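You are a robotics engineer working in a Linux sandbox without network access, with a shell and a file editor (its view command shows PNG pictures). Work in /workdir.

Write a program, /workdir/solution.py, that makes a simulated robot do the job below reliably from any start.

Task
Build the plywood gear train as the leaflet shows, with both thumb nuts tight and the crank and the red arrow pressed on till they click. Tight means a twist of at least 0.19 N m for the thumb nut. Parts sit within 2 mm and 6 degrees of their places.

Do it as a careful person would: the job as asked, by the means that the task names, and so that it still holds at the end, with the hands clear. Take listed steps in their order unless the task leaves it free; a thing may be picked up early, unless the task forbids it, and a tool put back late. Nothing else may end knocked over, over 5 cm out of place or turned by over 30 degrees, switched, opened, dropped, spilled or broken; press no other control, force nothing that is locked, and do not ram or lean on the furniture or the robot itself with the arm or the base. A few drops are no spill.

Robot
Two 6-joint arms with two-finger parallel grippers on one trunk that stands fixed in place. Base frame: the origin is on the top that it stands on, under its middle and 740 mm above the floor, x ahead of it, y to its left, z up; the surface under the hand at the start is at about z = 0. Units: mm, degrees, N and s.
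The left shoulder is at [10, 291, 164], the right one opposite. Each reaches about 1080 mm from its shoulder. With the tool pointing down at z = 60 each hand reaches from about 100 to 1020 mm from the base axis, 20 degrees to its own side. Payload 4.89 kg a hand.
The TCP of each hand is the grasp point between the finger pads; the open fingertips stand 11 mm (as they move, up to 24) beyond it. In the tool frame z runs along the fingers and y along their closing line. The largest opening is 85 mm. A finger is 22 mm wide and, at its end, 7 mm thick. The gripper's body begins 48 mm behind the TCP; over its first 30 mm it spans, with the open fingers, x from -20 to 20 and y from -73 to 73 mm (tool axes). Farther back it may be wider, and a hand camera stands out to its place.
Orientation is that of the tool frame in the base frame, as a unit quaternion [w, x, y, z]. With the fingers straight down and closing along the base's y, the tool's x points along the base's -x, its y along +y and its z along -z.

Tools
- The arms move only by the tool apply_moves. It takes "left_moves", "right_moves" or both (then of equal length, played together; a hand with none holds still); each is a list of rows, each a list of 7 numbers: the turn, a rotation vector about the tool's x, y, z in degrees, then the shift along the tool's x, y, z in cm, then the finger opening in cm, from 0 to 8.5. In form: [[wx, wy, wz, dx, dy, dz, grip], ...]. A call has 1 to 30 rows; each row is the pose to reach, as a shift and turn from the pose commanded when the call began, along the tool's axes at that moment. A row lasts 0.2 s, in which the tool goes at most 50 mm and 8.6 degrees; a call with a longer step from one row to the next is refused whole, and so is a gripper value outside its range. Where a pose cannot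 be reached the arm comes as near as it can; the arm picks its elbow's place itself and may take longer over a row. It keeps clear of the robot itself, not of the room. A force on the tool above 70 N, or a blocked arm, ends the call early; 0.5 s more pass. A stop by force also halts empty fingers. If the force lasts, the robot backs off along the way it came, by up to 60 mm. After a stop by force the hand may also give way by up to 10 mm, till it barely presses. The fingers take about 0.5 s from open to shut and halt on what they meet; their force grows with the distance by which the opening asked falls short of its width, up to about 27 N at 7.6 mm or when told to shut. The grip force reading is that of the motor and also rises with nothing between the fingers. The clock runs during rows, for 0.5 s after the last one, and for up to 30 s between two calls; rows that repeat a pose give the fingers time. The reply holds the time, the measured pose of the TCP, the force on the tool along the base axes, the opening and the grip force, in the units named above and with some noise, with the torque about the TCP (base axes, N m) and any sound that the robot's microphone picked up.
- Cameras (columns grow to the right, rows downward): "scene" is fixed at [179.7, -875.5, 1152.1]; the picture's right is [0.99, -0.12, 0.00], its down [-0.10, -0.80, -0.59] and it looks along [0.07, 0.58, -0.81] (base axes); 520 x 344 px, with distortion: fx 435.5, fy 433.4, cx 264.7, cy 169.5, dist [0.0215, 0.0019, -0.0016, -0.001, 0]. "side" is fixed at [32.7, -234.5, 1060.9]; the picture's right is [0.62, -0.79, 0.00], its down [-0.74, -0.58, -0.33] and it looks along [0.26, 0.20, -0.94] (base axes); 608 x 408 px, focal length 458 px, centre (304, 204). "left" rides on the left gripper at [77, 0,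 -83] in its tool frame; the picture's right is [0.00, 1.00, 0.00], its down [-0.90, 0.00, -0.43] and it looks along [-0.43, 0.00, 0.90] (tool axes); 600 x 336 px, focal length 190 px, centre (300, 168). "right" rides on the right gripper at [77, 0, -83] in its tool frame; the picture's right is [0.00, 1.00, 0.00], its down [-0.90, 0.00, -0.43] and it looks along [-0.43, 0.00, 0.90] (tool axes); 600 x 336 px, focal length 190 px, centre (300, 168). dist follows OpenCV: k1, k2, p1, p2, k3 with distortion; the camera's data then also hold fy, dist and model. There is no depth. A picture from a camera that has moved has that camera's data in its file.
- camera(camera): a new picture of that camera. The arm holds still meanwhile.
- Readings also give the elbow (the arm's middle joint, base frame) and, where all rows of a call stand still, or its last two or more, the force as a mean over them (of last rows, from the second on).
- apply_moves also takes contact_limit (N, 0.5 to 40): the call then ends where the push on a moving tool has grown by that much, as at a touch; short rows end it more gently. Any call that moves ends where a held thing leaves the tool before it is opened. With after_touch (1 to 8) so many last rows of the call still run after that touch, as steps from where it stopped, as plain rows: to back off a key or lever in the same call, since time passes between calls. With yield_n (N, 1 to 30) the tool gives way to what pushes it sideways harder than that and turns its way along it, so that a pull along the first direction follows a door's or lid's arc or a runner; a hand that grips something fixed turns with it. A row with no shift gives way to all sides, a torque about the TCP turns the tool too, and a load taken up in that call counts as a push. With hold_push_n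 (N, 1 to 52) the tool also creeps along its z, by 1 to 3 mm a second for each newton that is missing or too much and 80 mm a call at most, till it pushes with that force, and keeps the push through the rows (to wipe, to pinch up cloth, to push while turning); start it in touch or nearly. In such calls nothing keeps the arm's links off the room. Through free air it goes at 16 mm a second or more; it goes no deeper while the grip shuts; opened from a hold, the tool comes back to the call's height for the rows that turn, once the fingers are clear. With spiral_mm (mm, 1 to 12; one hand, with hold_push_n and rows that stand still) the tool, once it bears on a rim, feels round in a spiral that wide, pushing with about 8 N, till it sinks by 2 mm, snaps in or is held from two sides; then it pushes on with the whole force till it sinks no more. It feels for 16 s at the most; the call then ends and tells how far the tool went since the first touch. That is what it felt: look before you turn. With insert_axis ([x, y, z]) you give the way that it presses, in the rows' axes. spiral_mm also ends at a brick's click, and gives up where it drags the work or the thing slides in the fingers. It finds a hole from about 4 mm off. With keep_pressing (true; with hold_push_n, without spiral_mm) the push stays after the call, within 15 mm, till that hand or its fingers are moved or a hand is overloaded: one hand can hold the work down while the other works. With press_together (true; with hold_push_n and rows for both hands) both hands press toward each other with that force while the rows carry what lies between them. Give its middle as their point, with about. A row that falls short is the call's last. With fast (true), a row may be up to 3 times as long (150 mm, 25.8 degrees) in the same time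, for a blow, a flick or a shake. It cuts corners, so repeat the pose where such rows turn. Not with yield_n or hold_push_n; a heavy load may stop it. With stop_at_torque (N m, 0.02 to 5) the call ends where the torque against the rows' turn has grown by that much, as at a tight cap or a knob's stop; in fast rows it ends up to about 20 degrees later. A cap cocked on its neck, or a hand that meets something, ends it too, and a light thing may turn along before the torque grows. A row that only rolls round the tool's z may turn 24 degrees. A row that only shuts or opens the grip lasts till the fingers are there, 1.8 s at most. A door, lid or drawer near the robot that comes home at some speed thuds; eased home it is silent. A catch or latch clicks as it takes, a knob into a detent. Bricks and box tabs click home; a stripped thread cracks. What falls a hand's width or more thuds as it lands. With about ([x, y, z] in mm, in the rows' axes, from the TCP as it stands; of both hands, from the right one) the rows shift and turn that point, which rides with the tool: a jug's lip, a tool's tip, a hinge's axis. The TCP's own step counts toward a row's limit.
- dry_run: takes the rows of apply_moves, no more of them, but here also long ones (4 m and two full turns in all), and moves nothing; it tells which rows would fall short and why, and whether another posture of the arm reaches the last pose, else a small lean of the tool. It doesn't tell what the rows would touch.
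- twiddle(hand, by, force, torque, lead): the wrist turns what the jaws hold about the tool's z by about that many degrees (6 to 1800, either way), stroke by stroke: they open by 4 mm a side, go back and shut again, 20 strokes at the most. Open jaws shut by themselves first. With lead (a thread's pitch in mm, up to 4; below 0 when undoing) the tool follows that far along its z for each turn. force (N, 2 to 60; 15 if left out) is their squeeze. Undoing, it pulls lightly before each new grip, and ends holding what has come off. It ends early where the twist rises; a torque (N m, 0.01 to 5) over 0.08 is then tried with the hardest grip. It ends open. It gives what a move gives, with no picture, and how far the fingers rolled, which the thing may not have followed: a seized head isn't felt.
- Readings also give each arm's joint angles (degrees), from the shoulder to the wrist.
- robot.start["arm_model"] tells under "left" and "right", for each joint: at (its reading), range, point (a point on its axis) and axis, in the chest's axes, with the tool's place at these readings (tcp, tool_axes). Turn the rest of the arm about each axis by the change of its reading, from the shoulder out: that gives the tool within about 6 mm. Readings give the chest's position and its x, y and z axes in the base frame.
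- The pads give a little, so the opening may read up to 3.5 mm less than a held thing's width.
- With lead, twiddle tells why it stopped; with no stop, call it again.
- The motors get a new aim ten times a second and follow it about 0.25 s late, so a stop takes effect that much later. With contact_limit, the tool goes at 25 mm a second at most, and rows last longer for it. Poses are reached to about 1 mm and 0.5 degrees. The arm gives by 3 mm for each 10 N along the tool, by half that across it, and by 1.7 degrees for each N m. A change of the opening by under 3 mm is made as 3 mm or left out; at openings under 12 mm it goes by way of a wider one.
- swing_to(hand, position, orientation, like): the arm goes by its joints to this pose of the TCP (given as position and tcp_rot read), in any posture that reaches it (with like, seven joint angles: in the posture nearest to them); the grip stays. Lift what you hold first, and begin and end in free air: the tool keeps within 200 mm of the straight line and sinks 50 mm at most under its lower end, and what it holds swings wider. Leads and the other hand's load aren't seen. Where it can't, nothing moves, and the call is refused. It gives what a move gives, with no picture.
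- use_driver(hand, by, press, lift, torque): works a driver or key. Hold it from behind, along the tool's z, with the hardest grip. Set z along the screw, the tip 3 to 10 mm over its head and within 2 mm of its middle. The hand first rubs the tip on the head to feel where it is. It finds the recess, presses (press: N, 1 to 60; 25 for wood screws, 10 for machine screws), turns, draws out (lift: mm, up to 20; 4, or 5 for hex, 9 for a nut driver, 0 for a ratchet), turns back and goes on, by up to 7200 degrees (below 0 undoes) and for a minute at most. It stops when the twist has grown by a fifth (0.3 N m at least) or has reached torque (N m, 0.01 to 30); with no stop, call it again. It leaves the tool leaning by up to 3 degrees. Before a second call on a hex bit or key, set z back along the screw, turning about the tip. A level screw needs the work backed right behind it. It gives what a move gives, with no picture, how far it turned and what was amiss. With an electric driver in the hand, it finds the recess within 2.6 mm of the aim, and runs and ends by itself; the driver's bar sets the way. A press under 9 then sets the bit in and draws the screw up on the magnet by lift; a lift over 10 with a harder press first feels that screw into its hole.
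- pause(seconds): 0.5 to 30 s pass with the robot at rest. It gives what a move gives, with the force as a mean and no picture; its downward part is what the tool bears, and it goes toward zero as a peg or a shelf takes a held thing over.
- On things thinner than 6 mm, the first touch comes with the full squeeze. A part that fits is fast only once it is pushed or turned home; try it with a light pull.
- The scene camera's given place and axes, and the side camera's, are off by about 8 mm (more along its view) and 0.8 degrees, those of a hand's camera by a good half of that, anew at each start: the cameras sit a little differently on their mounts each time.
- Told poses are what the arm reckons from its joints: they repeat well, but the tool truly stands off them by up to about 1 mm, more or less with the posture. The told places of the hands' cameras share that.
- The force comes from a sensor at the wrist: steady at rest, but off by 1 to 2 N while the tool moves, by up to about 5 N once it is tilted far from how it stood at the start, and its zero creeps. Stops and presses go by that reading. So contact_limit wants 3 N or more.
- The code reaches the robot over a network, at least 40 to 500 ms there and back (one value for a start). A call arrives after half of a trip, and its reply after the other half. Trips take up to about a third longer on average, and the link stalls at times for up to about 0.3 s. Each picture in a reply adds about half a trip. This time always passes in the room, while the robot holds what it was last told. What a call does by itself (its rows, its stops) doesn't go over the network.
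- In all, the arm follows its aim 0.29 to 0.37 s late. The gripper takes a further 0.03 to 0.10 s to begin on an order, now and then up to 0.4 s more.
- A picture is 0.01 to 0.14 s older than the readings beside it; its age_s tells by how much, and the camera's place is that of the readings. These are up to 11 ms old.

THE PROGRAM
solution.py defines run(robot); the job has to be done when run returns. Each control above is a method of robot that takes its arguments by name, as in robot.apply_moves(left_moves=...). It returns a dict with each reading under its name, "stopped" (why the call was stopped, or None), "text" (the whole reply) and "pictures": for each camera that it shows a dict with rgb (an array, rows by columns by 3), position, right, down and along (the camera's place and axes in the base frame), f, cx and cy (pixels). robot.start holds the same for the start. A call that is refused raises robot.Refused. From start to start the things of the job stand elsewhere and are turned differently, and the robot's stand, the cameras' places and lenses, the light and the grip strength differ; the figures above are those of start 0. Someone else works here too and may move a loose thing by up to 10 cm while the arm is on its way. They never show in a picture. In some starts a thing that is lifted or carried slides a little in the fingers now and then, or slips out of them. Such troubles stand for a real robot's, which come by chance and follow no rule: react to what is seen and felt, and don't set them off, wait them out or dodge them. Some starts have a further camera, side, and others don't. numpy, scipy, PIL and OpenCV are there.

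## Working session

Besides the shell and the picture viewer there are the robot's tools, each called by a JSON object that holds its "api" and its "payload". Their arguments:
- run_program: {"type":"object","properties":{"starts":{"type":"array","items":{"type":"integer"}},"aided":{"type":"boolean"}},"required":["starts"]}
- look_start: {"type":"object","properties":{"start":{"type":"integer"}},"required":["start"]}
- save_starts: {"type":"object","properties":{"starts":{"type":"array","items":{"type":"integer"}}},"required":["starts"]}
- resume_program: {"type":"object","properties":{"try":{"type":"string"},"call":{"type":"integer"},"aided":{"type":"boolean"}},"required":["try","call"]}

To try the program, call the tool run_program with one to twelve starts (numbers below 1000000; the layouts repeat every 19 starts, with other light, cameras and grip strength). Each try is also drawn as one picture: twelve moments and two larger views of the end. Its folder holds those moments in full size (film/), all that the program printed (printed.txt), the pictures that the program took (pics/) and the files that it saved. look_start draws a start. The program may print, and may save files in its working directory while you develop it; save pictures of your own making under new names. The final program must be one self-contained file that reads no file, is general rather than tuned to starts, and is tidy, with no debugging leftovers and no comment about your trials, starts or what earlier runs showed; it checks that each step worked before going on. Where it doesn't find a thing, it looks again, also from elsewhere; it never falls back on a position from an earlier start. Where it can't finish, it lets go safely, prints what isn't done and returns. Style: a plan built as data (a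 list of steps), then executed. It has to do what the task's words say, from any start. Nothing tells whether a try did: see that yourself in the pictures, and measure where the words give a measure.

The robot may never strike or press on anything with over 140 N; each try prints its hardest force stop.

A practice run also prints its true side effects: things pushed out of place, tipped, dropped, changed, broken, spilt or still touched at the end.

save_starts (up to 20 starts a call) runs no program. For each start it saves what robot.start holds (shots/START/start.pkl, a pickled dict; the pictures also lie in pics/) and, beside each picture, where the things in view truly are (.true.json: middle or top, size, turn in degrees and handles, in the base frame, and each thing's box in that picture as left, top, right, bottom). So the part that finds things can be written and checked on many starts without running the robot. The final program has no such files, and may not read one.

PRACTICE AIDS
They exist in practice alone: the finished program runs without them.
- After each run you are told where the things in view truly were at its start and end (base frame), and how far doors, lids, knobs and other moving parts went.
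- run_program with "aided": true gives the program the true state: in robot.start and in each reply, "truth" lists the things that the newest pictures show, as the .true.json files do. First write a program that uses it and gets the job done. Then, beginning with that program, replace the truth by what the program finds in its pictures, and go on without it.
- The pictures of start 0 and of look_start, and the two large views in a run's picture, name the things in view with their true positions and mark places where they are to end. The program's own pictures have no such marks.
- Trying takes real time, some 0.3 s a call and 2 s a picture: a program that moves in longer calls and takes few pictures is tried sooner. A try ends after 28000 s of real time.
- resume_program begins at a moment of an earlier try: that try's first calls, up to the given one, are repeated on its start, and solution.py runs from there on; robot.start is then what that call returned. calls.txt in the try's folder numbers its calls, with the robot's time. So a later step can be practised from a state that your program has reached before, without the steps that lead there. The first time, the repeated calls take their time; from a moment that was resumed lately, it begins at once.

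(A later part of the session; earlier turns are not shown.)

```bash
cd /workdir && cat src/h_skills.py src/i_plan.py
```

```text
# ----------------------------------------------------------------------------
# Taking parts and fitting them.
# ----------------------------------------------------------------------------

TRIES = 8
HOVER = 108.0               # a load stays above this until the base has been seen again
TOUCH = 6.0                 # N
PUSHES = (14, 26, 38, 52)   # N, one after the other till a hub clicks
TIGHT = 0.27                # N m
ASKEW = 3.0                 # the arrow and the crank may point off by less than this
HANGING = 0.4               # how sure a find on a pin has to be
THREAD = 1.0                # mm a turn
WIGGLES = (1.5, -1.5, 3, -3, 4.5, -4.5, 7, -7)      # turns that are tried where teeth stand on teeth
IN_HAND = (3, 1, 0.3, 0.3, 1, 3)                    # how far a load may lie off in the fingers,
SLID = (5, 1, 2, 0.5, 8, 3)                         # how far if it has slid (with z along the camera's ray),
ON_PIN = (0.4, 0.4, 5, 0.5, 0.5, 5)                 # and how far a part on its pin


@dataclass(eq=False)
class Step:
    """A part and its seat."""
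    kind: Kind
    where: str
    x: float                    # along the base
    z: float                    # the height of the part's underside
    entry: float                # the height at which it meets its pin
    driver: float = None        # the axle whose gear it meshes with or sits on
    fasten: object = None       # what is done once it has slid down
    proud: float = 0.0          # how far above its seat it stands till then

    def __str__(self):
        return f"the {self.kind.name} {self.where}"


class Handler(Planner):
    """Takes parts, sees how they lie in the hand, and sets them down."""

    def way_in(self, part, move):
        """The pose from which the hand can go straight to the part, or None. Beside the arm's foot,
        the way along the tool's own axis may be in reach where the usual, steeper one is not."""
        arm, tool, solids = move.arm, part.pose @ move.grasp, self.solids(part)
        usual, flatter = backed(tool, APPROACH - 10, self.on_base(part)), tool @ shift(0, 0, -45)
        if self.in_reach(arm, creeping(arm.aim, usual, tool)):
            return usual
        way = creeping(arm.aim, flatter, tool)
        hand = placed(way, hand_balls(move.opening))
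        load = placed(way[:-2] @ inverse(move.grasp), part.kind.balls)
        clear = solid_gaps(hand, solids + part.solids()).min() > SPARE / 2 and solid_gaps(load, solids).min() > 0
        return flatter if clear and not self.on_base(part) and self.in_reach(arm, way) else None

    def seize(self, part, move, views):
        """Brings the hand to the part, with a last look on the way, and shuts it.
        Returns False, with nothing touched, where the hand can't get there."""
        arm, kind, upward = move.arm, part.kind, self.on_base(part)
        self.park(self.other(arm))
        self.set_grip(arm, move.opening)
        if not self.go(arm, backed(part.pose @ move.grasp, APPROACH, upward)):
            self.failed.append(part.pose @ move.grasp)
            return False
        view, solids = self.picture(arm), self.solids(part)
        pose, support = fit(kind, part.pose, [view], solids, FLAT)
        if support > 0.2 and norm(apply(pose, kind.middle) - part.middle) < 3.5:
            spread = FLAT if off_level(part.pose) < 4 else FREE
            part.pose, _ = fit(kind, pose, [view, view, *views], solids, spread, (1.5, 1, 1))
        elif len(self.failed) < 2:
            self.failed.append(part.pose @ move.grasp)
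            raise Trouble(f"the {kind.name} seems to have moved")
        tool, move.via = part.pose @ move.grasp, self.way_in(part, move)
        if move.via is None:
            self.barred.append(tool)
            return False
        self.feel(arm, tool, TOUCH, move.via)
        if norm(arm.pose[:3, 3] - tool[:3, 3]) < 3:
            self.set_grip(arm, 0)
        if arm.grip or not -4.5 < arm.opening - move.width < 2.5:
            self.failed.append(tool)
            self.set_grip(arm, move.opening)
            self.glide(arm, backed(tool, APPROACH, upward), via=move.via)
            raise Trouble(f"the fingers did not close on the {kind.name} as they should")
        arm.load, arm.origin, arm.span = part, part.pose, move.width
        arm.hold = inverse(arm.pose) @ part.pose
        arm.hold[1, 3] = inverse(move.grasp)[1, 3]
        return True

    def take(self, part, seat, views):
        """Lifts the part by the best grasp that the hand can get to. Returns the move that it belongs to."""
        for _ in range(12):
            move = self.choose_move(part, seat)
            if self.seize(part, move, views):
                self.glide(move.arm, backed(part.pose @ move.grasp, APPROACH, self.on_base(part)), via=move.via)
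                return move
        raise Trouble(f"there is no clear way to the {part.kind.name}")

    def see_load(self, view):
        """Finds how the load lies in the hand. Returns how well that fits."""
        arm = view.arm
        kind, expected = arm.load.kind, view.tool @ arm.hold
        axes = view.tool @ shift(apply(arm.hold, kind.middle))
        pose, support = fit(kind, expected, [view], (), IN_HAND, axes=axes)
        axes = axes @ turn(aligning(Z, (apply(arm.hold, kind.middle) - arm.mount[:3, 3]) * (1, 0, 1)))
        slides = [axes @ nudge([across, 0, 0, 0, pitch, 0]) @ inverse(axes) @ expected
                  for across, pitch in itertools.product((0, -3.5, 3.5, -7, 7), (0, -8, 8))]
        slid, better = max((fit(kind, start, [view], (), SLID, (3, 2, 1.5, 1, 1, 1), axes) for start in slides),
                           key=lambda result: result[1])
        if better > support + 0.07:
            pose, support = slid, better
        arm.load.pose, arm.hold = pose, inverse(view.tool) @ pose
        return support

    def release(self, arm):
        part, arm.load = arm.load, None
        part.pose = arm.pose @ arm.hold
        self.set_grip(arm, arm.span + RELEASE)

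    def rise(self, arm):
        """Draws the hand straight up, also from a push; where the arm's foot is in the way, along its own axis."""
        if not self.follow(arm, straight(arm.aim, backed(arm.aim, APPROACH, True)), 25):
            self.follow(arm, straight(arm.aim, arm.aim @ shift(0, 0, -45)), 25)

    def set_down(self, arm, goal):
        self.travel(arm, backed(goal @ inverse(arm.hold), APPROACH, True))
        self.see_load(self.picture(arm))
        tool = goal @ inverse(arm.hold)
        self.feel(arm, backed(tool, -3, True), 4, backed(tool, APPROACH - 10, True))
        self.release(arm)
        self.rise(arm)

    def recover(self):
        """Gets the hands clear, and puts a load back where it was taken."""
        for arm in self.arms:
            for _ in range(2):
                with contextlib.suppress(Trouble):
                    if arm.load in self.fitted.values():
                        self.release(arm)
                    if arm.pose[2, 3] < 160:
                        self.rise(arm)
                    if arm.load:
                        self.set_down(arm, arm.origin)
                    break


class Builder(Handler):
    """Fits parts on the base."""

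    def gear_on(self, axle):
        return next(part for step, part in self.fitted.items() if step.x == axle and step.kind in GEARS)

    def seat(self, step, driven=True):
        """Where the step's part belongs, turned to suit the gear that drives it."""
        spin = 0.0
        if driven and step.driver is not None:
            spin = yaw_of(self.gear_on(step.driver).pose) - yaw_of(self.base.pose)
            spin = -wrap(spin, 36) / RATIO if step.kind in GEARS else wrap(spin, 90)
        return self.base.pose @ flat(step.x, 0, step.z, spin)

    def over(self, arm, step, twin, z):
        """The tool's pose with the load over its seat at that height."""
        return shift(0, 0, z - step.z) @ self.seat(step) @ twin @ inverse(arm.hold)

    @staticmethod
    def height(kind, pose):
        """How high the underside of an upright part is."""
        return apply(pose, kind.middle)[2] - kind.middle[2]

    def read_shaft(self, gear):
        """Finds how a fitted gear and its square are turned."""
        views = self.look_round(self.nearest_arm(gear.middle), apply(gear.pose, (gear.kind.height - 8) * Z))
        self.check_base(views)
        self.refit_spin(gear, views, np.arange(-0.5, 0.5, 0.25) * TOOTH[gear.kind])
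        gear.pose = read_square(gear, views, self.solids(gear))

    def refit_spin(self, gear, views, spins=(0,)):
        fits = [fit(gear.kind, gear.pose @ turn(spin * Z), views, self.solids(gear), (0.3, 0.3, 0.3, 0.01, 0.01, 5))
                for spin in spins]
        pose, support = max(fits, key=lambda result: result[1])
        if support > 0.25:
            gear.pose = gear.pose @ turn(wrap(yaw_of(pose) - yaw_of(gear.pose)) * Z)

    def line_up(self, arm, step):
        """Sees how the load, the base and the driving gear stand."""
        view = self.picture(arm)
        if self.see_load(view) < 0.15:
            raise Trouble(f"the {step.kind.name} has turned in the fingers")
        self.check_base([view])
        if step.driver is not None:
            self.refit_spin(self.gear_on(step.driver), [view])

    def bring_over(self, arm, step, twin):
        """Brings the load to just above its pin."""
        self.travel(arm, self.over(arm, step, twin, HOVER))
        self.line_up(arm, step)
        self.feel(arm, self.over(arm, step, twin, step.entry + 7), 4, self.over(arm, step, twin, HOVER - 3))
        self.line_up(arm, step)

    def lower(self, arm, step, tool):
        """Slides the load down from that pose of the tool. It feels for the pin where the load bears
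        on a rim, and turns a gear a little where it stands on teeth."""
        rest, wiggles, spirals = step.z + step.proud, [0, *WIGGLES], 3
        while True:
            self.feel(arm, backed(tool, rest - 6 - self.height(step.kind, tool @ arm.hold), True), TOUCH + 2, tool)
            above = self.height(step.kind, arm.pose @ arm.hold) - rest
            if above < 1.8:
                return
            if step.kind in GEARS and step.driver is not None and 3.5 < above < 8.5 and len(wiggles) > 1:
                self.feel(arm, backed(arm.aim, 2, True), TOUCH)
                tool = about((arm.aim @ arm.hold)[:3, 3], (wiggles[1] - wiggles.pop(0)) * Z) @ arm.aim
            elif spirals:
                self.play(arm, [arm.aim] * 3, hold_push_n=8, spiral_mm=4, insert_axis=(-arm.pose[2, :3]).tolist())
                tool, spirals = arm.aim, spirals - 1
            elif above < min(6, step.entry - rest - 4):
                return
            else:
                raise Trouble(f"the {step.kind.name} does not go down")

    def straighten(self, arm, step, twin):
        """Turns the load on its pin to lie as the leaflet shows. The gear that drives it turns along."""
        pose, gear = arm.aim @ arm.hold, self.gear_on(step.driver)
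        spin = wrap(yaw_of(self.seat(step, False) @ twin) - yaw_of(pose))
        self.feel(arm, about(pose[:3, 3], spin * Z) @ backed(arm.aim, 0.3, True), TOUCH)
        gear.pose = gear.pose @ turn(spin * (-RATIO if step.kind in GEARS else 1) * Z)

    def find_on_pin(self, step, part, views):
        """Finds a part on its pin. Returns how far above its seat it is, or None if it is not seen there."""
        if not views:
            return None
        self.refit_base(views[-1])
        kind, seat = part.kind, self.seat(step)
        upright = turn(aligning(part.pose[:3, 2], Z * np.sign(part.pose[2, 2]))) @ part.pose
        starts = [shift(apply(seat, kind.middle + above * Z) - apply(upright, kind.middle)) @ upright
                  for above in np.arange(0, min(step.entry - step.z, 26), 3.2)]
        pose, support = max((fit(kind, start, views, self.solids(part), ON_PIN) for start in starts),
                            key=lambda result: result[1])
        above = self.height(kind, pose) - step.z
        if support < 0.24 or above < -2.2 or norm((apply(pose, kind.middle) - apply(seat, kind.middle))[:2]) > 2:
            return None
        part.pose = pose
        return above

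    def look_at_pin(self, step):
        target = apply(self.seat(step), step.kind.middle)
        return self.look_round(self.nearest_arm(target), target, max(130, 1.6 * step.kind.radius))

    def slide_on(self, arm, step, twin):
        """Puts the load on its pin, lets go and sees that it is down; if need be, from all sides."""
        part = arm.load
        self.lower(arm, step, self.over(arm, step, twin, step.entry + 4))
        if step.driver is not None:
            self.straighten(arm, step, twin)
        self.release(arm)
        above = self.find_on_pin(step, part, [self.picture(arm)])
        self.rise(arm)
        if above is None or above > step.proud + 2.5:
            above = self.find_on_pin(step, part, self.look_at_pin(step))
        if above is None or above > step.proud + 2.5:
            raise Trouble(f"the {step.kind.name} is not down on its seat")
        self.fitted[step] = part

    def locate(self, step):
        """The part for the step and pictures that show it. It may have been left or have fallen on its pin."""
        kind, seat = step.kind, self.seat(step)
        over = [part for part in self.loose(kind) if norm((part.pose - seat)[:2, 3]) < 8]
        views = self.look_at_pin(step) if over or self.missing(kind) else []
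        if views:
            self.check_base(views)
            rest = [thing for thing in self.things if thing not in over]
            pose, sure = Search(views, rest, rest).hanging(kind, self.seat(step), step.entry)
            if sure > HANGING:
                part = Thing(kind, pose)
                if kind in TOOTH:
                    part.pose = read_square(part, views, self.solids(*over))
                self.things = [*rest, part]
                return part, views
        part = min(self.hunt(kind), key=lambda thing: norm(thing.middle - seat[:3, 3]))
        return part, self.study(part)

    def put_on(self, step):
        """Brings a part to its seat, by way of the table where one grasp won't do. Returns the arm that did."""
        for _ in range(5):
            part, views = self.locate(step)
            seat = self.seat(step)
            move = self.take(part, seat, views)
            if move.direct:
                twin = inverse(seat) @ move.goal
                self.bring_over(move.arm, step, twin)
                self.snaps = 0
                self.slide_on(move.arm, step, twin)
                return move.arm
            self.set_down(move.arm, move.goal)
        raise Trouble(f"the {step.kind.name} can't be taken the right way")

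    def stand_over(self, first, place, opening, sweep=0):
        """Brings a hand upright above the place, with room to roll by that sweep; the first one if it can.
        Returns the arm and its tool's pose at the place."""
        solids = self.solids(*self.fitted.values())
        for least, arm in itertools.product((8, -KNUCKLE_SLACK), (first, self.other(first))):
            self.park(self.other(arm))
            for swing in sorted(range(-180, 180, 15), key=abs):
                tool = pointing_down(place, arm.facing + swing)
                rolled = tool @ np.array([turn(roll * Z) for roll in range(0, sweep + 1, 15)])
                gaps = self.gaps(arm, rolled, opening, solids)
                if gaps[0] > 8 and gaps.min() > least:
                    self.set_grip(arm, opening)
                    if self.go(arm, backed(tool, 45, True)):
                        return arm, tool
        raise Trouble("neither hand has room over the base")

    def twiddle(self, arm, **arguments):
        """Turns a nut stroke by stroke. Returns whether it got as tight as asked."""
        reply = self.call("twiddle", hand=arm.name, **arguments)
        arm.aim, arm.grip = arm.pose, arm.opening
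        return "torque asked for" in reply["text"]

    def screw_down(self, arm, step):
        """Runs the nut down its thread till it is tight. One that jams on the way is turned back a little."""
        nut, width = self.fitted[step], NUT.handles[0].width
        reach = (tip_reach(width) + 3) * Z
        arm, tool = self.stand_over(arm, apply(self.seat(step), reach), width + 13, 180)
        views = [self.picture(arm)]
        self.check_base(views)
        self.find_on_pin(step, nut, views)
        tool[:3, 3] = apply(self.seat(step), reach)
        if self.feel(arm, backed(tool, self.height(NUT, nut.pose) - step.z, True), TOUCH):
            raise Trouble("the fingers do not go round the thumb nut")
        for _ in range(7):
            left = arm.pose[2, 3] - tool[2, 3]
            tight = self.twiddle(arm, by=float(np.clip(360 * left / THREAD, 360, 1440)), torque=TIGHT,
                                 lead=THREAD if left > 0 else 0.05)
            if arm.opening < width - 3:
                del self.fitted[step]
                raise Trouble("the thumb nut is not between the fingers")
            if tight:
                seen = self.find_on_pin(step, nut, [self.picture(arm)])
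                if (arm.pose[2, 3] - tool[2, 3] if seen is None else seen) < 2.5:
                    return self.rise(arm)
                self.twiddle(arm, by=-180, lead=-THREAD)
                self.set_grip(arm, width + 13)
        raise Trouble("the thumb nut does not get tight")

    def press_home(self, arm, step):
        """Presses the hub with the shut fingertips till it clicks."""
        if not self.snaps:
            arm, tool = self.stand_over(arm, apply(self.seat(step), (ARROW.height + tip_reach(0)) * Z), 0)
            self.feel(arm, backed(tool, -2, True), TOUCH)
            if not self.snaps and abs(arm.pose[2, 3] - tool[2, 3] - step.proud) > 3:
                del self.fitted[step]
                raise Trouble(f"the fingertips do not meet the {step.kind.name} where it should be")
            for push in PUSHES:
                if not self.snaps:
                    self.play(arm, [arm.aim] * 8, hold_push_n=push)
            self.rise(arm)
        if not self.snaps:
            raise Trouble(f"the {step.kind.name} does not click")
        self.true_up()

    def true_up(self):
        """Sees to it that the arrow and the crank point as the leaflet shows. Either may turn the other."""
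        pointers = [step for step in self.fitted if step.fasten is Builder.press_home]
        for _ in range(4):
            if not sum(map(self.point, pointers)):
                return
        raise Trouble("the arrow and the crank do not point the same way")

    def point(self, step):
        """Looks where a part on a square points, and turns it if it is off. Returns whether it was."""
        part, views = self.fitted[step], self.look_at_pin(step)
        self.check_base(views)
        self.refit_spin(part, views, range(-90, 91, 10))
        seat = self.seat(step, False)
        if abs(wrap(yaw_of(part.pose) - yaw_of(seat))) < ASKEW:
            return False
        for arm in self.arms_by_distance(part.middle):
            move = self.direct_move(arm, part, seat)
            if move and self.seize(part, move, views):
                self.straighten(arm, step, np.eye(4))
                self.release(arm)
                self.rise(arm)
                break
        return True

    def attempt(self, step, arm):
        if self.base_lost:
            self.find_base_again()
        if step not in self.fitted:
            if step.fasten is Builder.press_home:
                self.read_shaft(self.gear_on(step.driver))
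            arm = self.put_on(step)
        if step.fasten:
            step.fasten(self, arm, step)

    def carry_out(self, step):
        """Does one step of the plan, trying again where something goes wrong."""
        self.failed, self.barred = [], []
        for arm in self.arms:
            arm.caution = CAUTION
        for count in range(TRIES):
            try:
                return self.attempt(step, self.arms[count % 2])
            except Trouble as trouble:
                print(f"{step}: {trouble}")
                self.recover()
        raise Trouble(f"{step} went wrong {TRIES} times")


# ----------------------------------------------------------------------------
# The plan, in the leaflet's order.
# ----------------------------------------------------------------------------

SCREWED = {"fasten": Builder.screw_down, "proud": 5.8}
PRESSED = {"fasten": Builder.press_home, "proud": 1.2}
PLAN = [
    Step(SHORT_SPACER, "on the third axle", AXLES[2], WASHER_TOP, AXLE_TOPS[2]),
    Step(TALL_SPACER, "on the fourth axle", AXLES[3], WASHER_TOP, AXLE_TOPS[3]),
    Step(PINION, "on the first axle", AXLES[0], WASHER_TOP, AXLE_TOPS[0]),
    Step(DOUBLE_GEAR, "on the second axle", AXLES[1], WASHER_TOP, AXLE_TOPS[1], driver=AXLES[0]),
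    Step(DOUBLE_GEAR, "on the third axle", AXLES[2], WASHER_TOP + 9, AXLE_TOPS[2], driver=AXLES[1]),
    Step(OUTPUT_GEAR, "on the fourth axle", AXLES[3], WASHER_TOP + 18, AXLE_TOPS[3], driver=AXLES[2]),
    Step(SLEEVE, "on the first post", POSTS[0], PLATE_TOP, POST_TOP),
    Step(SLEEVE, "on the second post", POSTS[1], PLATE_TOP, POST_TOP),
    Step(BRIDGE, "on the sleeves", 0, BRIDGE_SEAT, SQUARE_TOP),
    Step(NUT, "tight on the first post", POSTS[0], NUT_SEAT, POST_TOP, **SCREWED),
    Step(NUT, "tight on the second post", POSTS[1], NUT_SEAT, POST_TOP, **SCREWED),
    Step(ARROW, "pressed on the output gear", AXLES[3], SHOULDER, SQUARE_TOP, driver=AXLES[3], **PRESSED),
    Step(CRANK, "pressed on the drive pinion", AXLES[0], SHOULDER, SQUARE_TOP, driver=AXLES[0], **PRESSED),
]


def run(robot):
    builder, to_do = Builder(robot), list(PLAN)
    try:
        builder.survey()
        while to_do:
            builder.carry_out(to_do[0])
            to_do.pop(0)
        print("The gear train is built.")
    except Trouble as trouble:
        print(f"Stopped, because {trouble}. Not done: {'; '.join(map(str, to_do))}.")
    builder.recover()
    for arm in builder.arms:
        with contextlib.suppress(Trouble):
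            builder.park(arm)
```

```bash
cd /workdir && cat src/f_bench.py src/e_rig.py
```

```text
# ----------------------------------------------------------------------------
# Finding the things on the table and keeping track of them.
# ----------------------------------------------------------------------------

KIT = (BRIDGE, OUTPUT_GEAR, DOUBLE_GEAR, DOUBLE_GEAR, PINION, ARROW, CRANK,
       NUT, NUT, SLEEVE, SLEEVE, SHORT_SPACER, TALL_SPACER)
FOUND = 0.3         # how sure a find has to be,
LIKELY = 0.5        # and how sure to need no second look
STILL_THERE = 0.33  # the share of the base's edges that has to be where it is expected
CLOSE = 190.0       # how far the camera is from a thing that it studies
LEANS = (0, 10, -10, 20, -20, 30, -30)
STEEP_LAST = (-20, -10, 0, 10, 20, 30)


def around(place, reach):
    return place[0] - reach, place[0] + reach, place[1] - reach, place[1] + reach


def room_walls(left, leaflet):
    """The wall on the left, and the one behind the leaflet with its window sill."""
    return [box(-500, 900, left, left + 50, 0, 1500), box(leaflet.pose[0, 3] + 150, 1000, -1200, 1200, 0, 1500)]


def read_square(gear, views, solids):
    """A gear looks alike from tooth to tooth; its square tells which tooth is which. Returns its pose."""
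    spins = [gear.pose @ turn(spin * Z) for spin in range(0, 180, TOOTH[gear.kind])]
    up = shift(0, 0, gear.kind.height - SQUARE.height)
    supports = [fit(SQUARE, pose @ up, views, solids, (0.5, 0.5, 0.3, 0.01, 0.01, 0.01), (1.5, 1, 0.7))[1] for pose in spins]
    return spins[int(np.argmax(supports))] if max(supports) > 0.12 else gear.pose


class Bench(Rig):
    """The robot with its eyes."""

    def __init__(self, robot):
        super().__init__(robot)
        self.base, self.base_lost = None, False
        self.left = self.arms[0].root[1] + 170
        self.fitted = {}
        self.failed = []    # tool poses in which a grasp did not work
        self.ranges = itertools.cycle((250, 330, 200))

    def picture(self, arm):
        self.call("pause", seconds=0.5)
        return View(self.robot.camera(camera=arm.name)["pictures"][arm.name], arm, self.other(arm))

    def park(self, arm):
        if norm(arm.pose[:3, 3] - arm.home[:3, 3]) > 10:
            self.travel(arm, arm.home)

    def look_at(self, arm, target, distance, swing=0, leans=LEANS, slack=180):
        """A picture of the target with the camera swung round the hand by about that much, or None."""
        side = arm.facing + swing
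        options = sorted(itertools.product(leans, range(-slack, slack + 1, 30)),
                         key=lambda option: leans.index(option[0]) + abs(option[1]) / 45)
        poses = np.array([pointing_down((0, 0, 0), side + more, lean) for lean, more in options])
        poses[:, :3, 3] = target - (poses @ arm.mount @ np.r_[unit((0, -0.2, 1)) * distance, 1])[:, :3]
        for pose in poses[self.gaps(arm, poses, arm.opening, self.solids(arm.load)) > 15][:12]:
            if self.go(arm, pose):
                return self.picture(arm)
        return None

    def overview(self, x):
        """A picture from high up by each hand."""
        waiting = list(self.arms)
        for arm in self.arms * 2:
            if arm in waiting and self.go(arm, pointing_down((x, arm.front[1], 340), 180)):
                waiting.remove(arm)
        return [self.picture(arm) for arm in self.arms]

    def find_base(self):
        """Finds the base, the leaflet behind it and the wall on the left."""
        for arm in self.arms:
            self.glide(arm, shift(0, 0, max(0, 340 - arm.pose[2, 3])) @ arm.pose, 44)
        self.walls = [box(400, 800, -900, 900, 0, 280)]
        views = []
        for x in (330, 400, 260):
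            views += self.overview(x)
            for view in views[:2]:
                view.arm.cast = colour_cast(view)
            search = Search(views, [])
            self.base, sure = search.find(BASE)
            if sure > 0.4:
                search.add(self.base)
                leaflet, sure = search.find(LEAFLET, (400, 640, -400, 500))
                if sure > 0.4:
                    self.things = [self.base, leaflet]
                    self.left = left_edge(views) or self.left
                    self.walls = room_walls(self.left, leaflet)
                    self.arms[0].home[1, 3] = min(self.arms[0].home[1, 3], self.left - 210)
                    return views
        raise Trouble("the base and the leaflet are not to be seen")

    def scan(self, arm, distance=280):
        """Pictures of the arm's half of the table."""
        self.park(self.other(arm))
        places = ((210, 160), (400, 160), (400, 330), (400, 500), (210, 500), (210, 330))
        views = [self.look_at(arm, (x, self.left - 690 + y * arm.side, 10), distance,
                              -90 * arm.side - arm.facing, (10, 0, 20, -10)) for x, y in places]
        return [view for view in views if view]

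    def circle_base(self, arm, distance):
        """Pictures of the base from four sides."""
        self.park(self.other(arm))
        views = [self.look_at(arm, self.base.pose[:3, 3] + PLATE_TOP * Z, distance, side * arm.side - arm.facing, slack=30)
                 for side in (90, 180, 270, 0)]
        return [view for view in views if view]

    def survey(self):
        """Finds how the cameras sit on the hands, and where everything is."""
        for distance in (230, 200, 260):
            far, close, views = self.find_base(), [], []
            for arm in self.arms:
                close += self.circle_base(arm, distance)
                views += self.scan(arm)
            self.base.pose, support = calibrate(self.arms, self.base.pose, close, far[-2:])
            if support > 0.3:
                self.take_stock(far + close + views)
                return self.turn_cradle()
        raise Trouble("the cameras show the base too poorly")

    def take_stock(self, views):
        """Finds the boards, and the parts that are not yet fitted."""
        self.things = [thing for thing in self.things if thing.kind not in KIT] + list(self.fitted.values())
        search = Search(views, self.things)
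        boards = sorted((kind for kind in BOARDS if not self.loose(kind)), key=lambda kind: -search.find(kind)[1])
        for kind in (*boards, *KIT):
            thing, sure = search.find(kind) if self.missing(kind) else (None, 0)
            if sure > FOUND:
                search.add(thing)
                self.things.append(thing)

    def turn_cradle(self):
        """The bridge plate lies on the side of its board that has the cradle."""
        for board, bridge in itertools.product(self.loose(BRIDGE_BOARD), self.loose(BRIDGE)):
            if apply(inverse(board.pose), bridge.middle)[1] < 0:
                board.pose = board.pose @ turn(180 * Z)

    def loose(self, kind):
        return [thing for thing in self.things if thing.kind is kind and thing not in self.fitted.values()]

    def missing(self, kind):
        return sum(thing.kind is kind for thing in self.things) < (*BOARDS, *KIT).count(kind)

    def others(self, thing):
        return [other for other in self.things if other is not thing and other not in (arm.load for arm in self.arms)]

    def on_base(self, part):
        return self.base.solids()[0].distance(part.middle * (1, 1, 0)) < 0

    def spot(self, thing, views, reach):
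        """Looks for the thing in the pictures, that far round its place: on the table, else on the base, else on
        what is built there. Returns how sure the find is; among the base's many edges it counts for less."""
        built = [part for part in self.fitted.values() if part.kind is not thing.kind]
        best, surest = thing.pose, 0.0
        for beneath in ([], [self.base], [self.base, *built])[:2 + bool(built)]:
            search, doubt = Search(views, self.others(thing), beneath), 0.12 * bool(beneath)
            pose, sure = search.polish(thing.kind, thing.pose, views)
            if sure < PLAIN:
                found, surer = search.find(thing.kind, around(thing.middle, reach))
                if surer > sure + 0.03:
                    pose, sure = found.pose, surer
            if sure - doubt > surest:
                best, surest = pose, sure - doubt
            if surest > LIKELY:
                break
        if surest > FOUND:
            thing.pose = best
        return surest

    def nearest_arm(self, place):
        return self.arms_by_distance(place)[0]

    def arms_by_distance(self, place):
        return self.arms[::-1] if place[1] < 0 else self.arms

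    def look_round(self, arm, target, distance=120):
        """Close pictures of the target from three sides."""
        self.park(self.other(arm))
        views = []
        for swing in (0, 70, 70):
            tries = (self.look_at(arm, target, distance + more, swing, STEEP_LAST) for more in (0, 50, 110))
            views += itertools.islice(filter(None, tries), 1)
        return views

    def study(self, thing):
        """Looks closely at a loose thing, and all round if it is gone. Returns the pictures that show it."""
        views, swings = [], [120, 120, 0]
        distance, swing = CLOSE, 0
        for _ in range(7):
            before = thing.middle
            arm = self.nearest_arm(before)
            self.park(self.other(arm))
            view = self.look_at(arm, before, distance + thing.kind.radius / 2, swing, STEEP_LAST if views else LEANS)
            views += [view] if view else []
            sure = self.spot(thing, views, 140) if view else 0
            if sure > FOUND and distance == CLOSE and norm(thing.middle - before) < 30:
                views = self.walk_round(arm, thing, view, sure)
                if views:
                    return views
                break
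            if sure < FOUND and not swings:
                break
            distance, swing = (CLOSE, 0) if sure > FOUND else (300, swings.pop())
        self.things.remove(thing)
        raise Trouble(f"the {thing.kind.name} is no longer where it was")

    def walk_round(self, arm, thing, first, sure):
        """Looks from other sides too where a find is in doubt, lies askew, or has a square or a collar to be read.
        Returns the pictures; none if they tell against the find."""
        kind = thing.kind
        plain = sure > LIKELY and off_level(thing.pose) < 4 and not self.on_base(thing) and not self.failed
        if plain and kind not in (*TOOTH, NUT):
            return [first]
        target = apply(thing.pose, (kind.height - 8) * Z) if kind in TOOTH and plain else thing.middle
        views = [first, *self.look_round(arm, target, max(120, 1.6 * kind.radius))]
        if not plain and self.spot(thing, views, 40) < 0.8 * FOUND:
            return []
        solids, level = self.solids(thing), off_level(thing.pose) < 4
        starts = [thing.pose, thing.pose @ about(kind.middle, 180 * X)][:1 + (kind is NUT)]
        fits = [fit(kind, start, views, solids, FLAT if level else FREE, (2, 1.5, 1, 1)) for start in starts]
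        thing.pose, _ = max(fits, key=lambda result: result[1])
        if self.on_base(thing):
            thing.pose, _ = fit(kind, thing.pose, views, solids, FREE, (2, 1.5, 1, 1))
        if kind in TOOTH:
            thing.pose = read_square(thing, views, solids)
        return views

    def hunt(self, kind):
        """The loose things of the kind; where one is missing, the whole table and the base are searched again."""
        if self.missing(kind):
            distance = next(self.ranges)
            views = [view for arm in self.arms for view in self.scan(arm, distance)]
            views += self.circle_base(self.nearest_arm(self.base.middle), distance - 30)
            self.take_stock(views)
            stray = Thing(kind, self.base.pose)
            if self.missing(kind) and self.spot(stray, views, 180) > FOUND:
                self.things.append(stray)
        if not self.loose(kind):
            raise Trouble(f"no {kind.name} is to be seen")
        return self.loose(kind)

    def refit_base(self, view):
        """Fits the base anew and moves the parts on it along. Returns whether it is seen in its place.
        Its long edges also fit where it is off lengthwise, so other places along it are tried too."""
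        level = flat(*self.base.pose[:2, 3], 0, yaw_of(self.base.pose))
        fits = [fit(BASE, level @ shift(x, 0, 0), [view], self.solids(self.base), FLAT, (5, 3, 2, 1.5, 1, 1))
                for x in (0, -5, 5, -10, 10)]
        pose, support = max(fits, key=lambda result: result[1] + 0.06 * (result is fits[0]))
        if support > STILL_THERE:
            self.move_base(pose)
        return support > STILL_THERE

    def check_base(self, views):
        """Gives up the try unless one of the pictures shows the base in its place."""
        self.base_lost = not any(map(self.refit_base, reversed(views)))
        if self.base_lost:
            raise Trouble("the base is not to be seen in its place")

    def find_base_again(self):
        views = self.circle_base(self.nearest_arm(self.base.middle), next(self.ranges) + 60)
        known = [thing for thing in self.others(self.base) if thing not in self.fitted.values()]
        base, sure = Search(views, known).find(BASE, around(self.base.middle, 160))
        if sure > FOUND:
            self.move_base(base.pose)
        self.check_base(views)

    def move_base(self, pose):
        change = pose @ inverse(self.base.pose)
        for thing in (self.base, *self.fitted.values()):
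            thing.pose = rigid(change @ thing.pose)


# ----------------------------------------------------------------------------
# Moving the arms among the known things.
# ----------------------------------------------------------------------------

CRUISE = 125.0      # on longer ways, all of the hand and its load stays above this
NO_LOAD = np.zeros((0, 4))
MAST = [cylinder(56, 0, 90), box(-110, 74, -27, 27, 88, 108), box(-300, 25, -25, 25, 100, 1000)]


class Trouble(Exception):
    """Something did not go as planned."""


def straight(start, goal, step=4.0):
    """Poses on the straight way from one pose to another, without the first."""
    way, twist = goal[:3, 3] - start[:3, 3], turn_of(inverse(start) @ goal)
    count = max(1, math.ceil(max(norm(way) / step, norm(twist) / 2.5)))
    return np.array([shift(way * k / count) @ start @ turn(twist * k / count) for k in range(1, count + 1)])


def creeping(*corners):
    """Poses in short steps through the corners that are given."""
    corners = [corner for corner in corners if corner is not None]
    return np.vstack([straight(a, b, 3.2) for a, b in zip(corners, corners[1:])])


def spaced(start, poses, stride):
    """As few of the poses as make rows of at most that stride."""
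    rows, last, previous = [], start, None
    for pose in poses:
        step = inverse(last) @ pose
        if previous is not None and (norm(step[:3, 3]) > stride or norm(turn_of(step)) > 8.2):
            rows.append(previous)
            last = previous
        previous = pose
    return rows + [previous]


def rows_for(arm, poses):
    """One row for each pose. Rows count from the arm's last aim, which its readings only scatter round."""
    return {arm.name + "_moves": [[*map(float, turn_of(step)), *map(float, step[:3, 3] / 10), arm.grip / 10]
                                  for step in inverse(arm.aim) @ poses]}


class Rig:
    """The robot, and what is known of the table."""

    def __init__(self, robot):
        self.robot = robot
        self.arms = [Arm(name, robot.start) for name in ("left", "right")]
        self.things = []
        self.walls = []
        self.snaps = 0

    def other(self, arm):
        return self.arms[arm is self.arms[0]]

    def solids(self, *but):
        feet = [cylinder(70, 0, 235, *arm.root[:2]) for arm in self.arms]
        return MAST + feet + self.walls + [solid for thing in self.things if thing not in but for solid in thing.solids()]

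    def call(self, control, **arguments):
        try:
            reply = getattr(self.robot, control)(**arguments)
        except self.robot.Refused as refusal:
            raise Trouble(f"the robot refused a move: {refusal}")
        self.snaps += any(sound in str(reply.get("heard")) for sound in ("snap", "click"))
        for arm in self.arms:
            arm.read(reply)
            if arm.load and arm.opening < max(arm.span - 6, 1.2):
                part, arm.load, arm.aim = arm.load, None, arm.pose
                self.let_fall(part, arm.pose @ arm.hold)
                raise Trouble(f"the {part.kind.name} slipped out of the fingers")
        return reply

    def let_fall(self, part, pose):
        """Takes a part to lie on what is beneath that pose."""
        way = straight(pose, shift(0, 0, -pose[2, 3] - part.kind.radius) @ pose, 1.0)
        part.pose = way[np.argmax(solid_gaps(placed(way, part.kind.balls), self.solids(part)) < 0)]

    def in_reach(self, arm, poses):
        """Whether the robot itself finds that it can go through the poses."""
        with contextlib.suppress(self.robot.Refused):
            return "fall short" not in self.robot.dry_run(**rows_for(arm, poses[-30:]))["text"]
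        return True

    def play(self, arm, poses, **options):
        """Moves through the poses, till something stops the hand."""
        for first in range(0, len(poses), 30):
            goals = np.array(poses[first:first + 30])
            reply = self.call("apply_moves", **rows_for(arm, goals), **options)
            aim = goals[-1]
            if reply["stopped"]:
                line = np.vstack([straight(a, b, 0.1) for a, b in zip([arm.aim, *goals], goals)])
                aim = line[np.linalg.norm(line[:, :3, 3] - arm.pose[:3, 3], axis=1).argmin()]
            miss = inverse(aim) @ arm.pose
            lost = "hold_push_n" in options or norm(miss[:3, 3]) > 2.5 or norm(turn_of(miss)) > 2
            trust = 1 if lost else 0.4 if options else 0.15
            arm.aim = rigid(aim @ nudge(trust * np.r_[miss[:3, 3], turn_of(miss)]))
            arm.caution += 4 * ("robot's body" in reply["text"])
            if reply["stopped"] or "out of reach" in reply["text"]:
                break
        return reply

    def follow(self, arm, poses, stride=44.0):
        """Moves through free air. Returns whether the hand got to the last pose."""
        reply = self.play(arm, spaced(arm.aim, poses, stride))
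        if reply["stopped"]:
            raise Trouble(f"the {arm.name} hand met something on its way")
        miss = inverse(arm.pose) @ poses[-1]
        return norm(miss[:3, 3]) < 8 and norm(turn_of(miss)) < 3

    def glide(self, arm, goal, stride=25.0, via=None):
        if not self.follow(arm, creeping(arm.aim, via, goal), stride):
            raise Trouble(f"the {arm.name} hand did not arrive")

    def feel(self, arm, goal, limit, via=None):
        """Goes slowly toward the goal. Returns whether it met something on the way."""
        met = bool(self.play(arm, creeping(arm.aim, via, goal), contact_limit=limit)["stopped"])
        if not met and norm(arm.pose[:3, 3] - goal[:3, 3]) > 6:
            raise Trouble(f"the {arm.name} hand did not arrive")
        return met

    def set_grip(self, arm, opening):
        arm.grip = float(np.clip(opening, 0, OPEN))
        self.play(arm, [arm.aim])

    def gaps(self, arm, poses, opening, solids, load=NO_LOAD, daring=0, parked=False):
        """For each pose, the room around the hand and its load; below zero where the arm can't take it."""
        gaps = solid_gaps(placed(poses, np.vstack([hand_balls(opening), load])), solids)
        return np.where(arm.reaches(poses, load, self.other(arm).balls(parked), solids, daring), gaps, -1000.0)

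    def routes(self, arm, goal, load):
        """Ways to the goal, the shortest first: straight; up, over and down; by the arm's front, turning there;
        and the same at some distance from the arm's foot."""
        ends = np.array([arm.pose, goal])
        start, end = arm.wrist_coordinates(ends)
        hanging = np.vstack([hand_balls(arm.opening)[:56], load])[:, :3]
        lowest = min(apply(pose, hanging)[:, 2].min() for pose in ends)
        cruise = CRUISE + TOOL_LENGTH + np.linalg.norm(hanging, axis=1)[hanging[:, 2] > 0].max()
        if lowest > CRUISE or norm(goal[:2, 3] - arm.pose[:2, 3]) < 90:
            yield self.sweep(arm, [start, end], False)
        options = itertools.product((0, 350, 420), (False, True), (0, 60, 130, 210), (False, True))
        for least, detour, rise, curved in options:
            height, above = max(start[2], end[2], cruise) + rise, []
            for place in (start, end):
                away = place[:2] - arm.root[:2]
                above.append(np.r_[arm.root[:2] + unit(away) * max(norm(away), least), height, place[3:]])
            turning = [np.r_[arm.front[:2], place[2:]] for place in above if detour]
            yield self.sweep(arm, [start, above[0], *turning, above[1], end], curved)

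    @staticmethod
    def sweep(arm, corners, curved):
        """Tool poses along wrist coordinates; a curved way keeps its distance from the arm's foot."""
        way = []
        for a, b in zip(corners, corners[1:]):
            share = np.linspace(0, 1, 2 + int(norm(b[:3] - a[:3]) / 11 + np.abs(b[3:] - a[3:]).sum() / 2))[1:, None]
            leg = a + (b - a) * share
            if curved:
                p, q = (complex(*(place[:2] - arm.root[:2])) for place in (a, b))
                arc = p * (q / p) ** share[:, 0]
                leg[:, :2] = arm.root[:2] + np.column_stack([arc.real, arc.imag])
            way.append(leg)
        return arm.poses_at(np.vstack(way))

    def route(self, arm, goal):
        """A clear way to the goal, or None."""
        load = placed(arm.hold[None], arm.load.kind.balls)[0] if arm.load else NO_LOAD
        solids = self.solids(arm.load)
        here, there = self.gaps(arm, np.array([arm.pose, goal]), arm.opening, solids, load)
        if there < 0:
            return None
        for way in self.routes(arm, goal, load):
            gaps = self.gaps(arm, way, arm.opening, solids, load)
            gone, left = (np.linalg.norm(way[:, :3, 3] - pose[:3, 3], axis=1) for pose in (arm.pose, goal))
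            needed = np.minimum(15, np.minimum(np.where(gone < 130, here, 15), np.where(left < 130, there, 15)) - 1)
            if (gaps >= needed).all() and gaps[-1] >= 0:
                return way
        return None

    def go(self, arm, goal):
        """Travels to the goal if there is a clear way. Returns whether the hand got there."""
        for _ in range(3):
            way = self.route(arm, goal)
            if way is None:
                break
            if self.follow(arm, way):
                return True
        return False

    def travel(self, arm, goal):
        if not self.go(arm, goal):
            raise Trouble(f"there is no clear way for the {arm.name} hand")
```

```bash
cd /workdir && cat dev/w1.py dev/p1.py dev/x_drop.py dev/ed.py dev/mk.py dev/build.py
```

```text
# closed loop offline: every kind in every resting pose is brought to its seat
exec(open('/workdir/dev/rv.py').read())
import multiprocessing as mp
from scipy.spatial import ConvexHull
np.set_printoptions(precision=0,suppress=True)
def com(kind):
    if kind is CRANK: return np.array([0,-12.5,6.6])
    if kind is ARROW: return np.array([0,-4.2,5.4])
    v=[s.half.prod()*(np.pi/4 if s.round else 1) for s in kind.shape.solids]; return np.average([s.pose[:3,3] for s in kind.shape.solids],0,v)
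def settle(kind,R,rng):
    H=kind.hull-com(kind); h=lambda Rs:-(H@Rs.transpose(0,2,1))[...,2].min(1)
    for step in(3,3,1,.3):
        for _ in range(150):
            C=rotations(np.array([step*toward(a) for a in np.arange(0,360,7.5)]))@R; k=h(C).argmin()
            if h(C)[k]>=h(R[None])[0]-1e-4: break
            R=C[k]
    return R
def stances(kind):
    rng=np.random.default_rng(0); out={}
    for R in Rotation.random(60,rng).as_matrix():
        R=settle(kind,R,rng); d=R[2]; t=between(d,Z)
        key=(round((min(t,180-t) if kind.reversible else t)/12),int(np.sign(round(d[0]))) if kind.period==360 else 0,int(np.sign(round(d[1]))) if kind.period==360 else 0)
        out.setdefault(key,[]).append(R)
    return [(v[0],len(v)) for k,v in sorted(out.items()) if k[0] and len(v)>1]
STEPS=(0,1,2,3,5,6,9,11,12)
def one(job):
    run,i,R,seed=job; rng=np.random.default_rng(seed); r=Run(run); n0=r.d['states'][i]['call']; b=r.bench(min(n for n in r.meta if n>n0)); step=PLAN[i]; kind=step.kind; seat=b.seat(step)
    for a in b.arms: a.pose=a.aim=a.home
    part=min(b.loose(kind),key=lambda t:norm(t.middle-seat[:3,3])); start=part.middle[:2]; S=Search([],b.others(part))
    for _ in range(200):
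        p=start+(seat[:2,3]-start)*rng.random()+rng.normal(0,30,2); pose=S.resting(kind,(turn(rng.uniform(0,360)*Z)[:3,:3]@R)[None],kind.middle,p)[0]
        fl=S.floor(kind,apply(pose,kind.hull))
        if np.ptp(fl)==0 and solid_gaps(placed(pose[None],kind.balls),[s for s in b.solids(part) if s.half[0]<100 or s.half[2]>8.5],False)[0]>-0.1: break
    part.pose=pose; txt='%s %s t%.0f at %s: '%(run[9:],kind.name,tilt_of(pose),part.middle); t0=time.time(); ok=False
    for k in range(6):
        try: m=b.choose_move(part,seat)
        except Trouble: txt+='STUCK '; break
        if m.direct: ok=True; break
        low=(apply(m.goal,kind.hull)[:,2]-S.floor(kind,apply(m.goal,kind.hull))).min()
        part.pose=S.resting(kind,settle(kind,m.goal[:3,:3],rng)[None],kind.middle,apply(m.goal,kind.middle)[:2])[0]
        txt+='(w%.0f l%.0f/%.0f t%.0f h%.0f>%.0f) '%(m.width,lean_of(pose@m.grasp),lean_of(m.goal@m.grasp),tilt_of(m.goal),low,tilt_of(part.pose)); pose=part.pose
        if k>=2 and time.time()-t0>100: break
    return ('ok   ' if ok else 'FAIL ')+txt+'%.0fs'%(time.time()-t0)
if __name__=='__main__':
    jobs=[]; runs=('027_start101','027_start96','027_start111','027_start99'); steps=[int(a) for a in sys.argv[2:]] or STEPS
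    for i in steps:
        for R,c in stances(PLAN[i].kind):
            print(PLAN[i].kind.name,'%.0f'%between(R[2],Z),c,end='; ')
            jobs+=[(runs[(k+len(jobs))%4],i,R,k+len(jobs)) for k in range(int(sys.argv[1]))]
    print(flush=True)
    with mp.Pool(2) as P:
        for t in P.imap(one,jobs): print(t,flush=True)
# offline: plans for every part of every layout, from true poses (tilted ones from the vision data)
exec(open('/workdir/dev/data.py').read()); exec(open('/workdir/dev/fake.py').read())
import multiprocessing as mp
SEATS=[(SHORT_SPACER,AXLES[2],21.8),(TALL_SPACER,AXLES[3],21.8),(PINION,AXLES[0],21.8),(DOUBLE_GEAR,AXLES[1],21.8),(DOUBLE_GEAR,AXLES[2],30.8),(OUTPUT_GEAR,AXLES[3],39.8),(SLEEVE,POSTS[0],20),(SLEEVE,POSTS[1],20),(BRIDGE,0,56),(NUT,POSTS[0],62),(NUT,POSTS[1],62),(CRANK,AXLES[0],79.8),(ARROW,AXLES[3],79.8)]
def guess(t,things):
    k=KINDS[t['name']]; p=true_pose(t)
    if p is not None: return p
    S=Search([],things); R=np.array([(turn(t['yaw']*Z)@turn(t['tilt']*toward(a)))[:3,:3] for a in range(0,360,10)])
    R=np.array([(turn(y*Z)@turn(t['tilt']*X))[:3,:3] for y in range(0,360,5)])
    P=S.resting(k,R,k.middle,np.array(t['centre'][:2]))
    return P[np.argmin(P[:,2,3])]
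def world(n):
    f=Fake(n); J=Planner(f); T=truth(n)
    if n in{s%19 for s in RUNS}: T=load([s for s in RUNS if s%19==n][0])[2]
    for t in sorted(T,key=lambda t:-t['size'][0]): J.things.append(Thing(KINDS[t['name']],guess(t,J.things)))
    J.base=J.loose(BASE)[0]; J.turn_cradle()
    J.left=[t for t in T if 'leaflet' in t['name']][0]['centre'][1]+690
    J.walls=room_walls(J.left,J.loose(LEAFLET)[0]); J.arms[0].home[1,3]=min(J.arms[0].home[1,3],J.left-210)
    for a in J.arms: a.pose=a.home.copy()
    return J
def describe(part,m):
    return '%s l%.0f/%.0f w%.2f%s'%(m.arm.name[0],lean_of(part.pose@m.grasp),lean_of(m.goal@m.grasp),m.worth,'' if m.opening>m.width+10 else ' narrow')
def one(n):
    J=world(n); out='%d: '%n; t0=time.time()
    for i,(k,x,z) in enumerate(SEATS):
        seat=J.base.pose@shift(x,0,z); L=J.loose(k)
        if not L: out+=k.name+' MISSING; '; continue
        part=L[0]; arm=J.nearest_arm(part.middle); txt=''
        for j in range(4):
            try: m=J.choose_move(part,seat); d=m.direct
            except Trouble: txt+='STUCK R%.0f t%.0f'%(norm((part.middle-arm.root)[:2]),tilt_of(part.pose)); break
            if d:
                if txt or lean_of(part.pose@m.grasp)>15 or m.worth<1.3 or m.arm is not arm: txt+=describe(part,m)
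                break
            txt+='via(%s t%.0f) '%(describe(part,m),tilt_of(m.goal)); g=m.goal
            up=Z*np.sign(g[2,2]) if k.reversible else Z
            part.pose=g if between(g[:3,2],up)>70 else Search([],J.others(part)).resting(k,(turn(aligning(g[:3,2],up))@g)[None,:3,:3],k.middle,apply(g,k.middle)[:2])[0]
        if txt: out+=k.name[:8]+' '+txt+'; '
        part.pose=seat; J.fitted[i]=part
    return out+'%.0fs'%(time.time()-t0)
if __name__=='__main__':
    for k in set(s[0] for s in SEATS): print(k.name,[len(grasps(k,h)[0]) for h in k.handles],end='; ')
    print()
    with mp.Pool(2) as P:
        for t in P.imap(one,[int(a) for a in sys.argv[1:]] or range(19)): print(t,flush=True)
# development only: lets go of the load over the base on purpose, to practise the recovery
BASES={0:[287,-39],1:[308,38],2:[231,34],3:[312,42],4:[327,146],5:[274,168],6:[275,-51],7:[292,3],8:[330,-49],9:[314,50],10:[295,71],11:[268,55],12:[321,-31],13:[320,95],14:[281,-86],15:[311,139],16:[324,62],17:[322,-9],18:[287,-57]}
DROPS_AT={4:{1:25,3:0,7:20,11:15},10:{2:15,6:0,9:20,12:0},16:{0:0,4:30,10:0,12:25},18:{3:30,5:15,9:0,11:0}}
_bring=Builder.bring_over
def bring_over(self,arm,step,twin):
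    c=[t for t in self.robot.start['truth'] if 'base' in t['name']][0]['centre'][:2]
    todo=DROPS_AT.get(min(BASES,key=lambda n:norm(np.subtract(BASES[n],c))),{}); i=PLAN.index(step)
    if i in todo:
        off=todo.pop(i); a=np.random.default_rng(i+int(self.robot.clock)).uniform(0,360)
        if off: self.travel(arm,shift(off*toward(a))@self.over(arm,step,twin,HOVER))
        else: _bring(self,arm,step,twin)
        print('DROP',step,off,'at',self.robot.n)
        part,arm.load=arm.load,None
        self.set_grip(arm,arm.span+12); self.set_grip(arm,0); arm.load=part
        self.call('pause',seconds=.5)
    _bring(self,arm,step,twin)
Builder.bring_over=bring_over
def layout_of(b):
    c=[t for t in b.robot.start['truth'] if 'base' in t['name']][0]['centre'][:2]
    return min(BASES,key=lambda n:norm(np.subtract(BASES[n],c)))
SHIFTS={2:{('bring_over',0):(50,40,8),('bring_over',5):(-30,60,-5)},9:{('bring_over',3):(-20,-90,10),('bring_over',8):(15,10,3),('read_shaft',None):(40,-40,0)},
        12:{('screw_down',9):(-50,30,4),('bring_over',6):(8,-5,0)},13:{('press_home',11):(30,-50,-4),('bring_over',1):(-70,-60,-15)}}
def shifting(name):
    old=getattr(Builder,name)
    def new(self,*a):
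        step=next((x for x in a if isinstance(x,Step)),None); key=(name,step and PLAN.index(step))
        todo=SHIFTS.get(layout_of(self),{})
        if key in todo:
            x,y,w=todo.pop(key); print('SHIFT',key,x,y,w,'at',self.robot.n)
            self.move_base(shift(x,y,0)@about(self.base.pose[:3,3],w*Z)@self.base.pose)
        return old(self,*a)
    setattr(Builder,name,new)
    for s in PLAN:
        if s.fasten is old: s.fasten=new
for name in('bring_over','read_shaft','screw_down','press_home'): shifting(name)
_straighten=Builder.straighten; ONCE={2:{12:15},7:{11:-12}}
def straighten(self,arm,step,twin):
    off=ONCE.get(layout_of(self),{}).pop(PLAN.index(step),0)
    if off: print('ASKEW',off)
    _straighten(self,arm,step,twin@turn(off*Z))
Builder.straighten=straighten
def sub(f,old,new,count=1):
    p='/workdir/src/'+f if '/' not in f else '/workdir/'+f; s=open(p).read()
    assert s.count(old)>=1,(f,old[:60]); assert count!=1 or s.count(old)==1,(f,'many',old[:60])
    open(p,'w').write(s.replace(old,new))
def between(f,a,b,new):
    p='/workdir/src/'+f; s=open(p).read(); i=s.index(a); j=s.index(b,i) if b else len(s)
    open(p,'w').write(s[:i]+new+s[j:])
# mk.py [run_dir step] [stop=N] [extra.py]: builds a dev solution with the spy
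import sys,pickle,base64,zlib
sys.path.insert(0,'/workdir/dev')
from build import build
a=sys.argv[1:]; spy=open('/workdir/dev/spy.py').read(); extra=''
for x in list(a):
    if x.startswith('stop='): spy=spy.replace('#STOP#','STOP='+x[5:]); a.remove(x)
    if x.endswith('.py'): extra+=open(x).read(); a.remove(x)
if a:
    st=pickle.load(open('/workdir/runs/%s/spy.pkl'%a[0],'rb'))['states'][int(a[1])]
    spy=spy.replace('#RESUME#','RESUME=pickle.loads(zlib.decompress(base64.b64decode(%r)))'%base64.b64encode(zlib.compress(pickle.dumps(st))))
    print('resume',a[0],'call',st['call'])
open('/workdir/solution.py','w').write(build()+'\n'+extra+'\n'+spy)
import sys,glob
def build(extra=None,mods=None):
    fs=sorted(glob.glob('/workdir/src/*.py'))
    if mods: fs=[f for f in fs if f.split('/')[-1][0] in mods]
    s=''.join(open(f).read() for f in fs)
    if extra: s+='\n\n'+''.join(open(e).read() for e in extra)
    return s
if __name__=='__main__':
    open('/workdir/solution.py','w').write(build(sys.argv[1:]))
```

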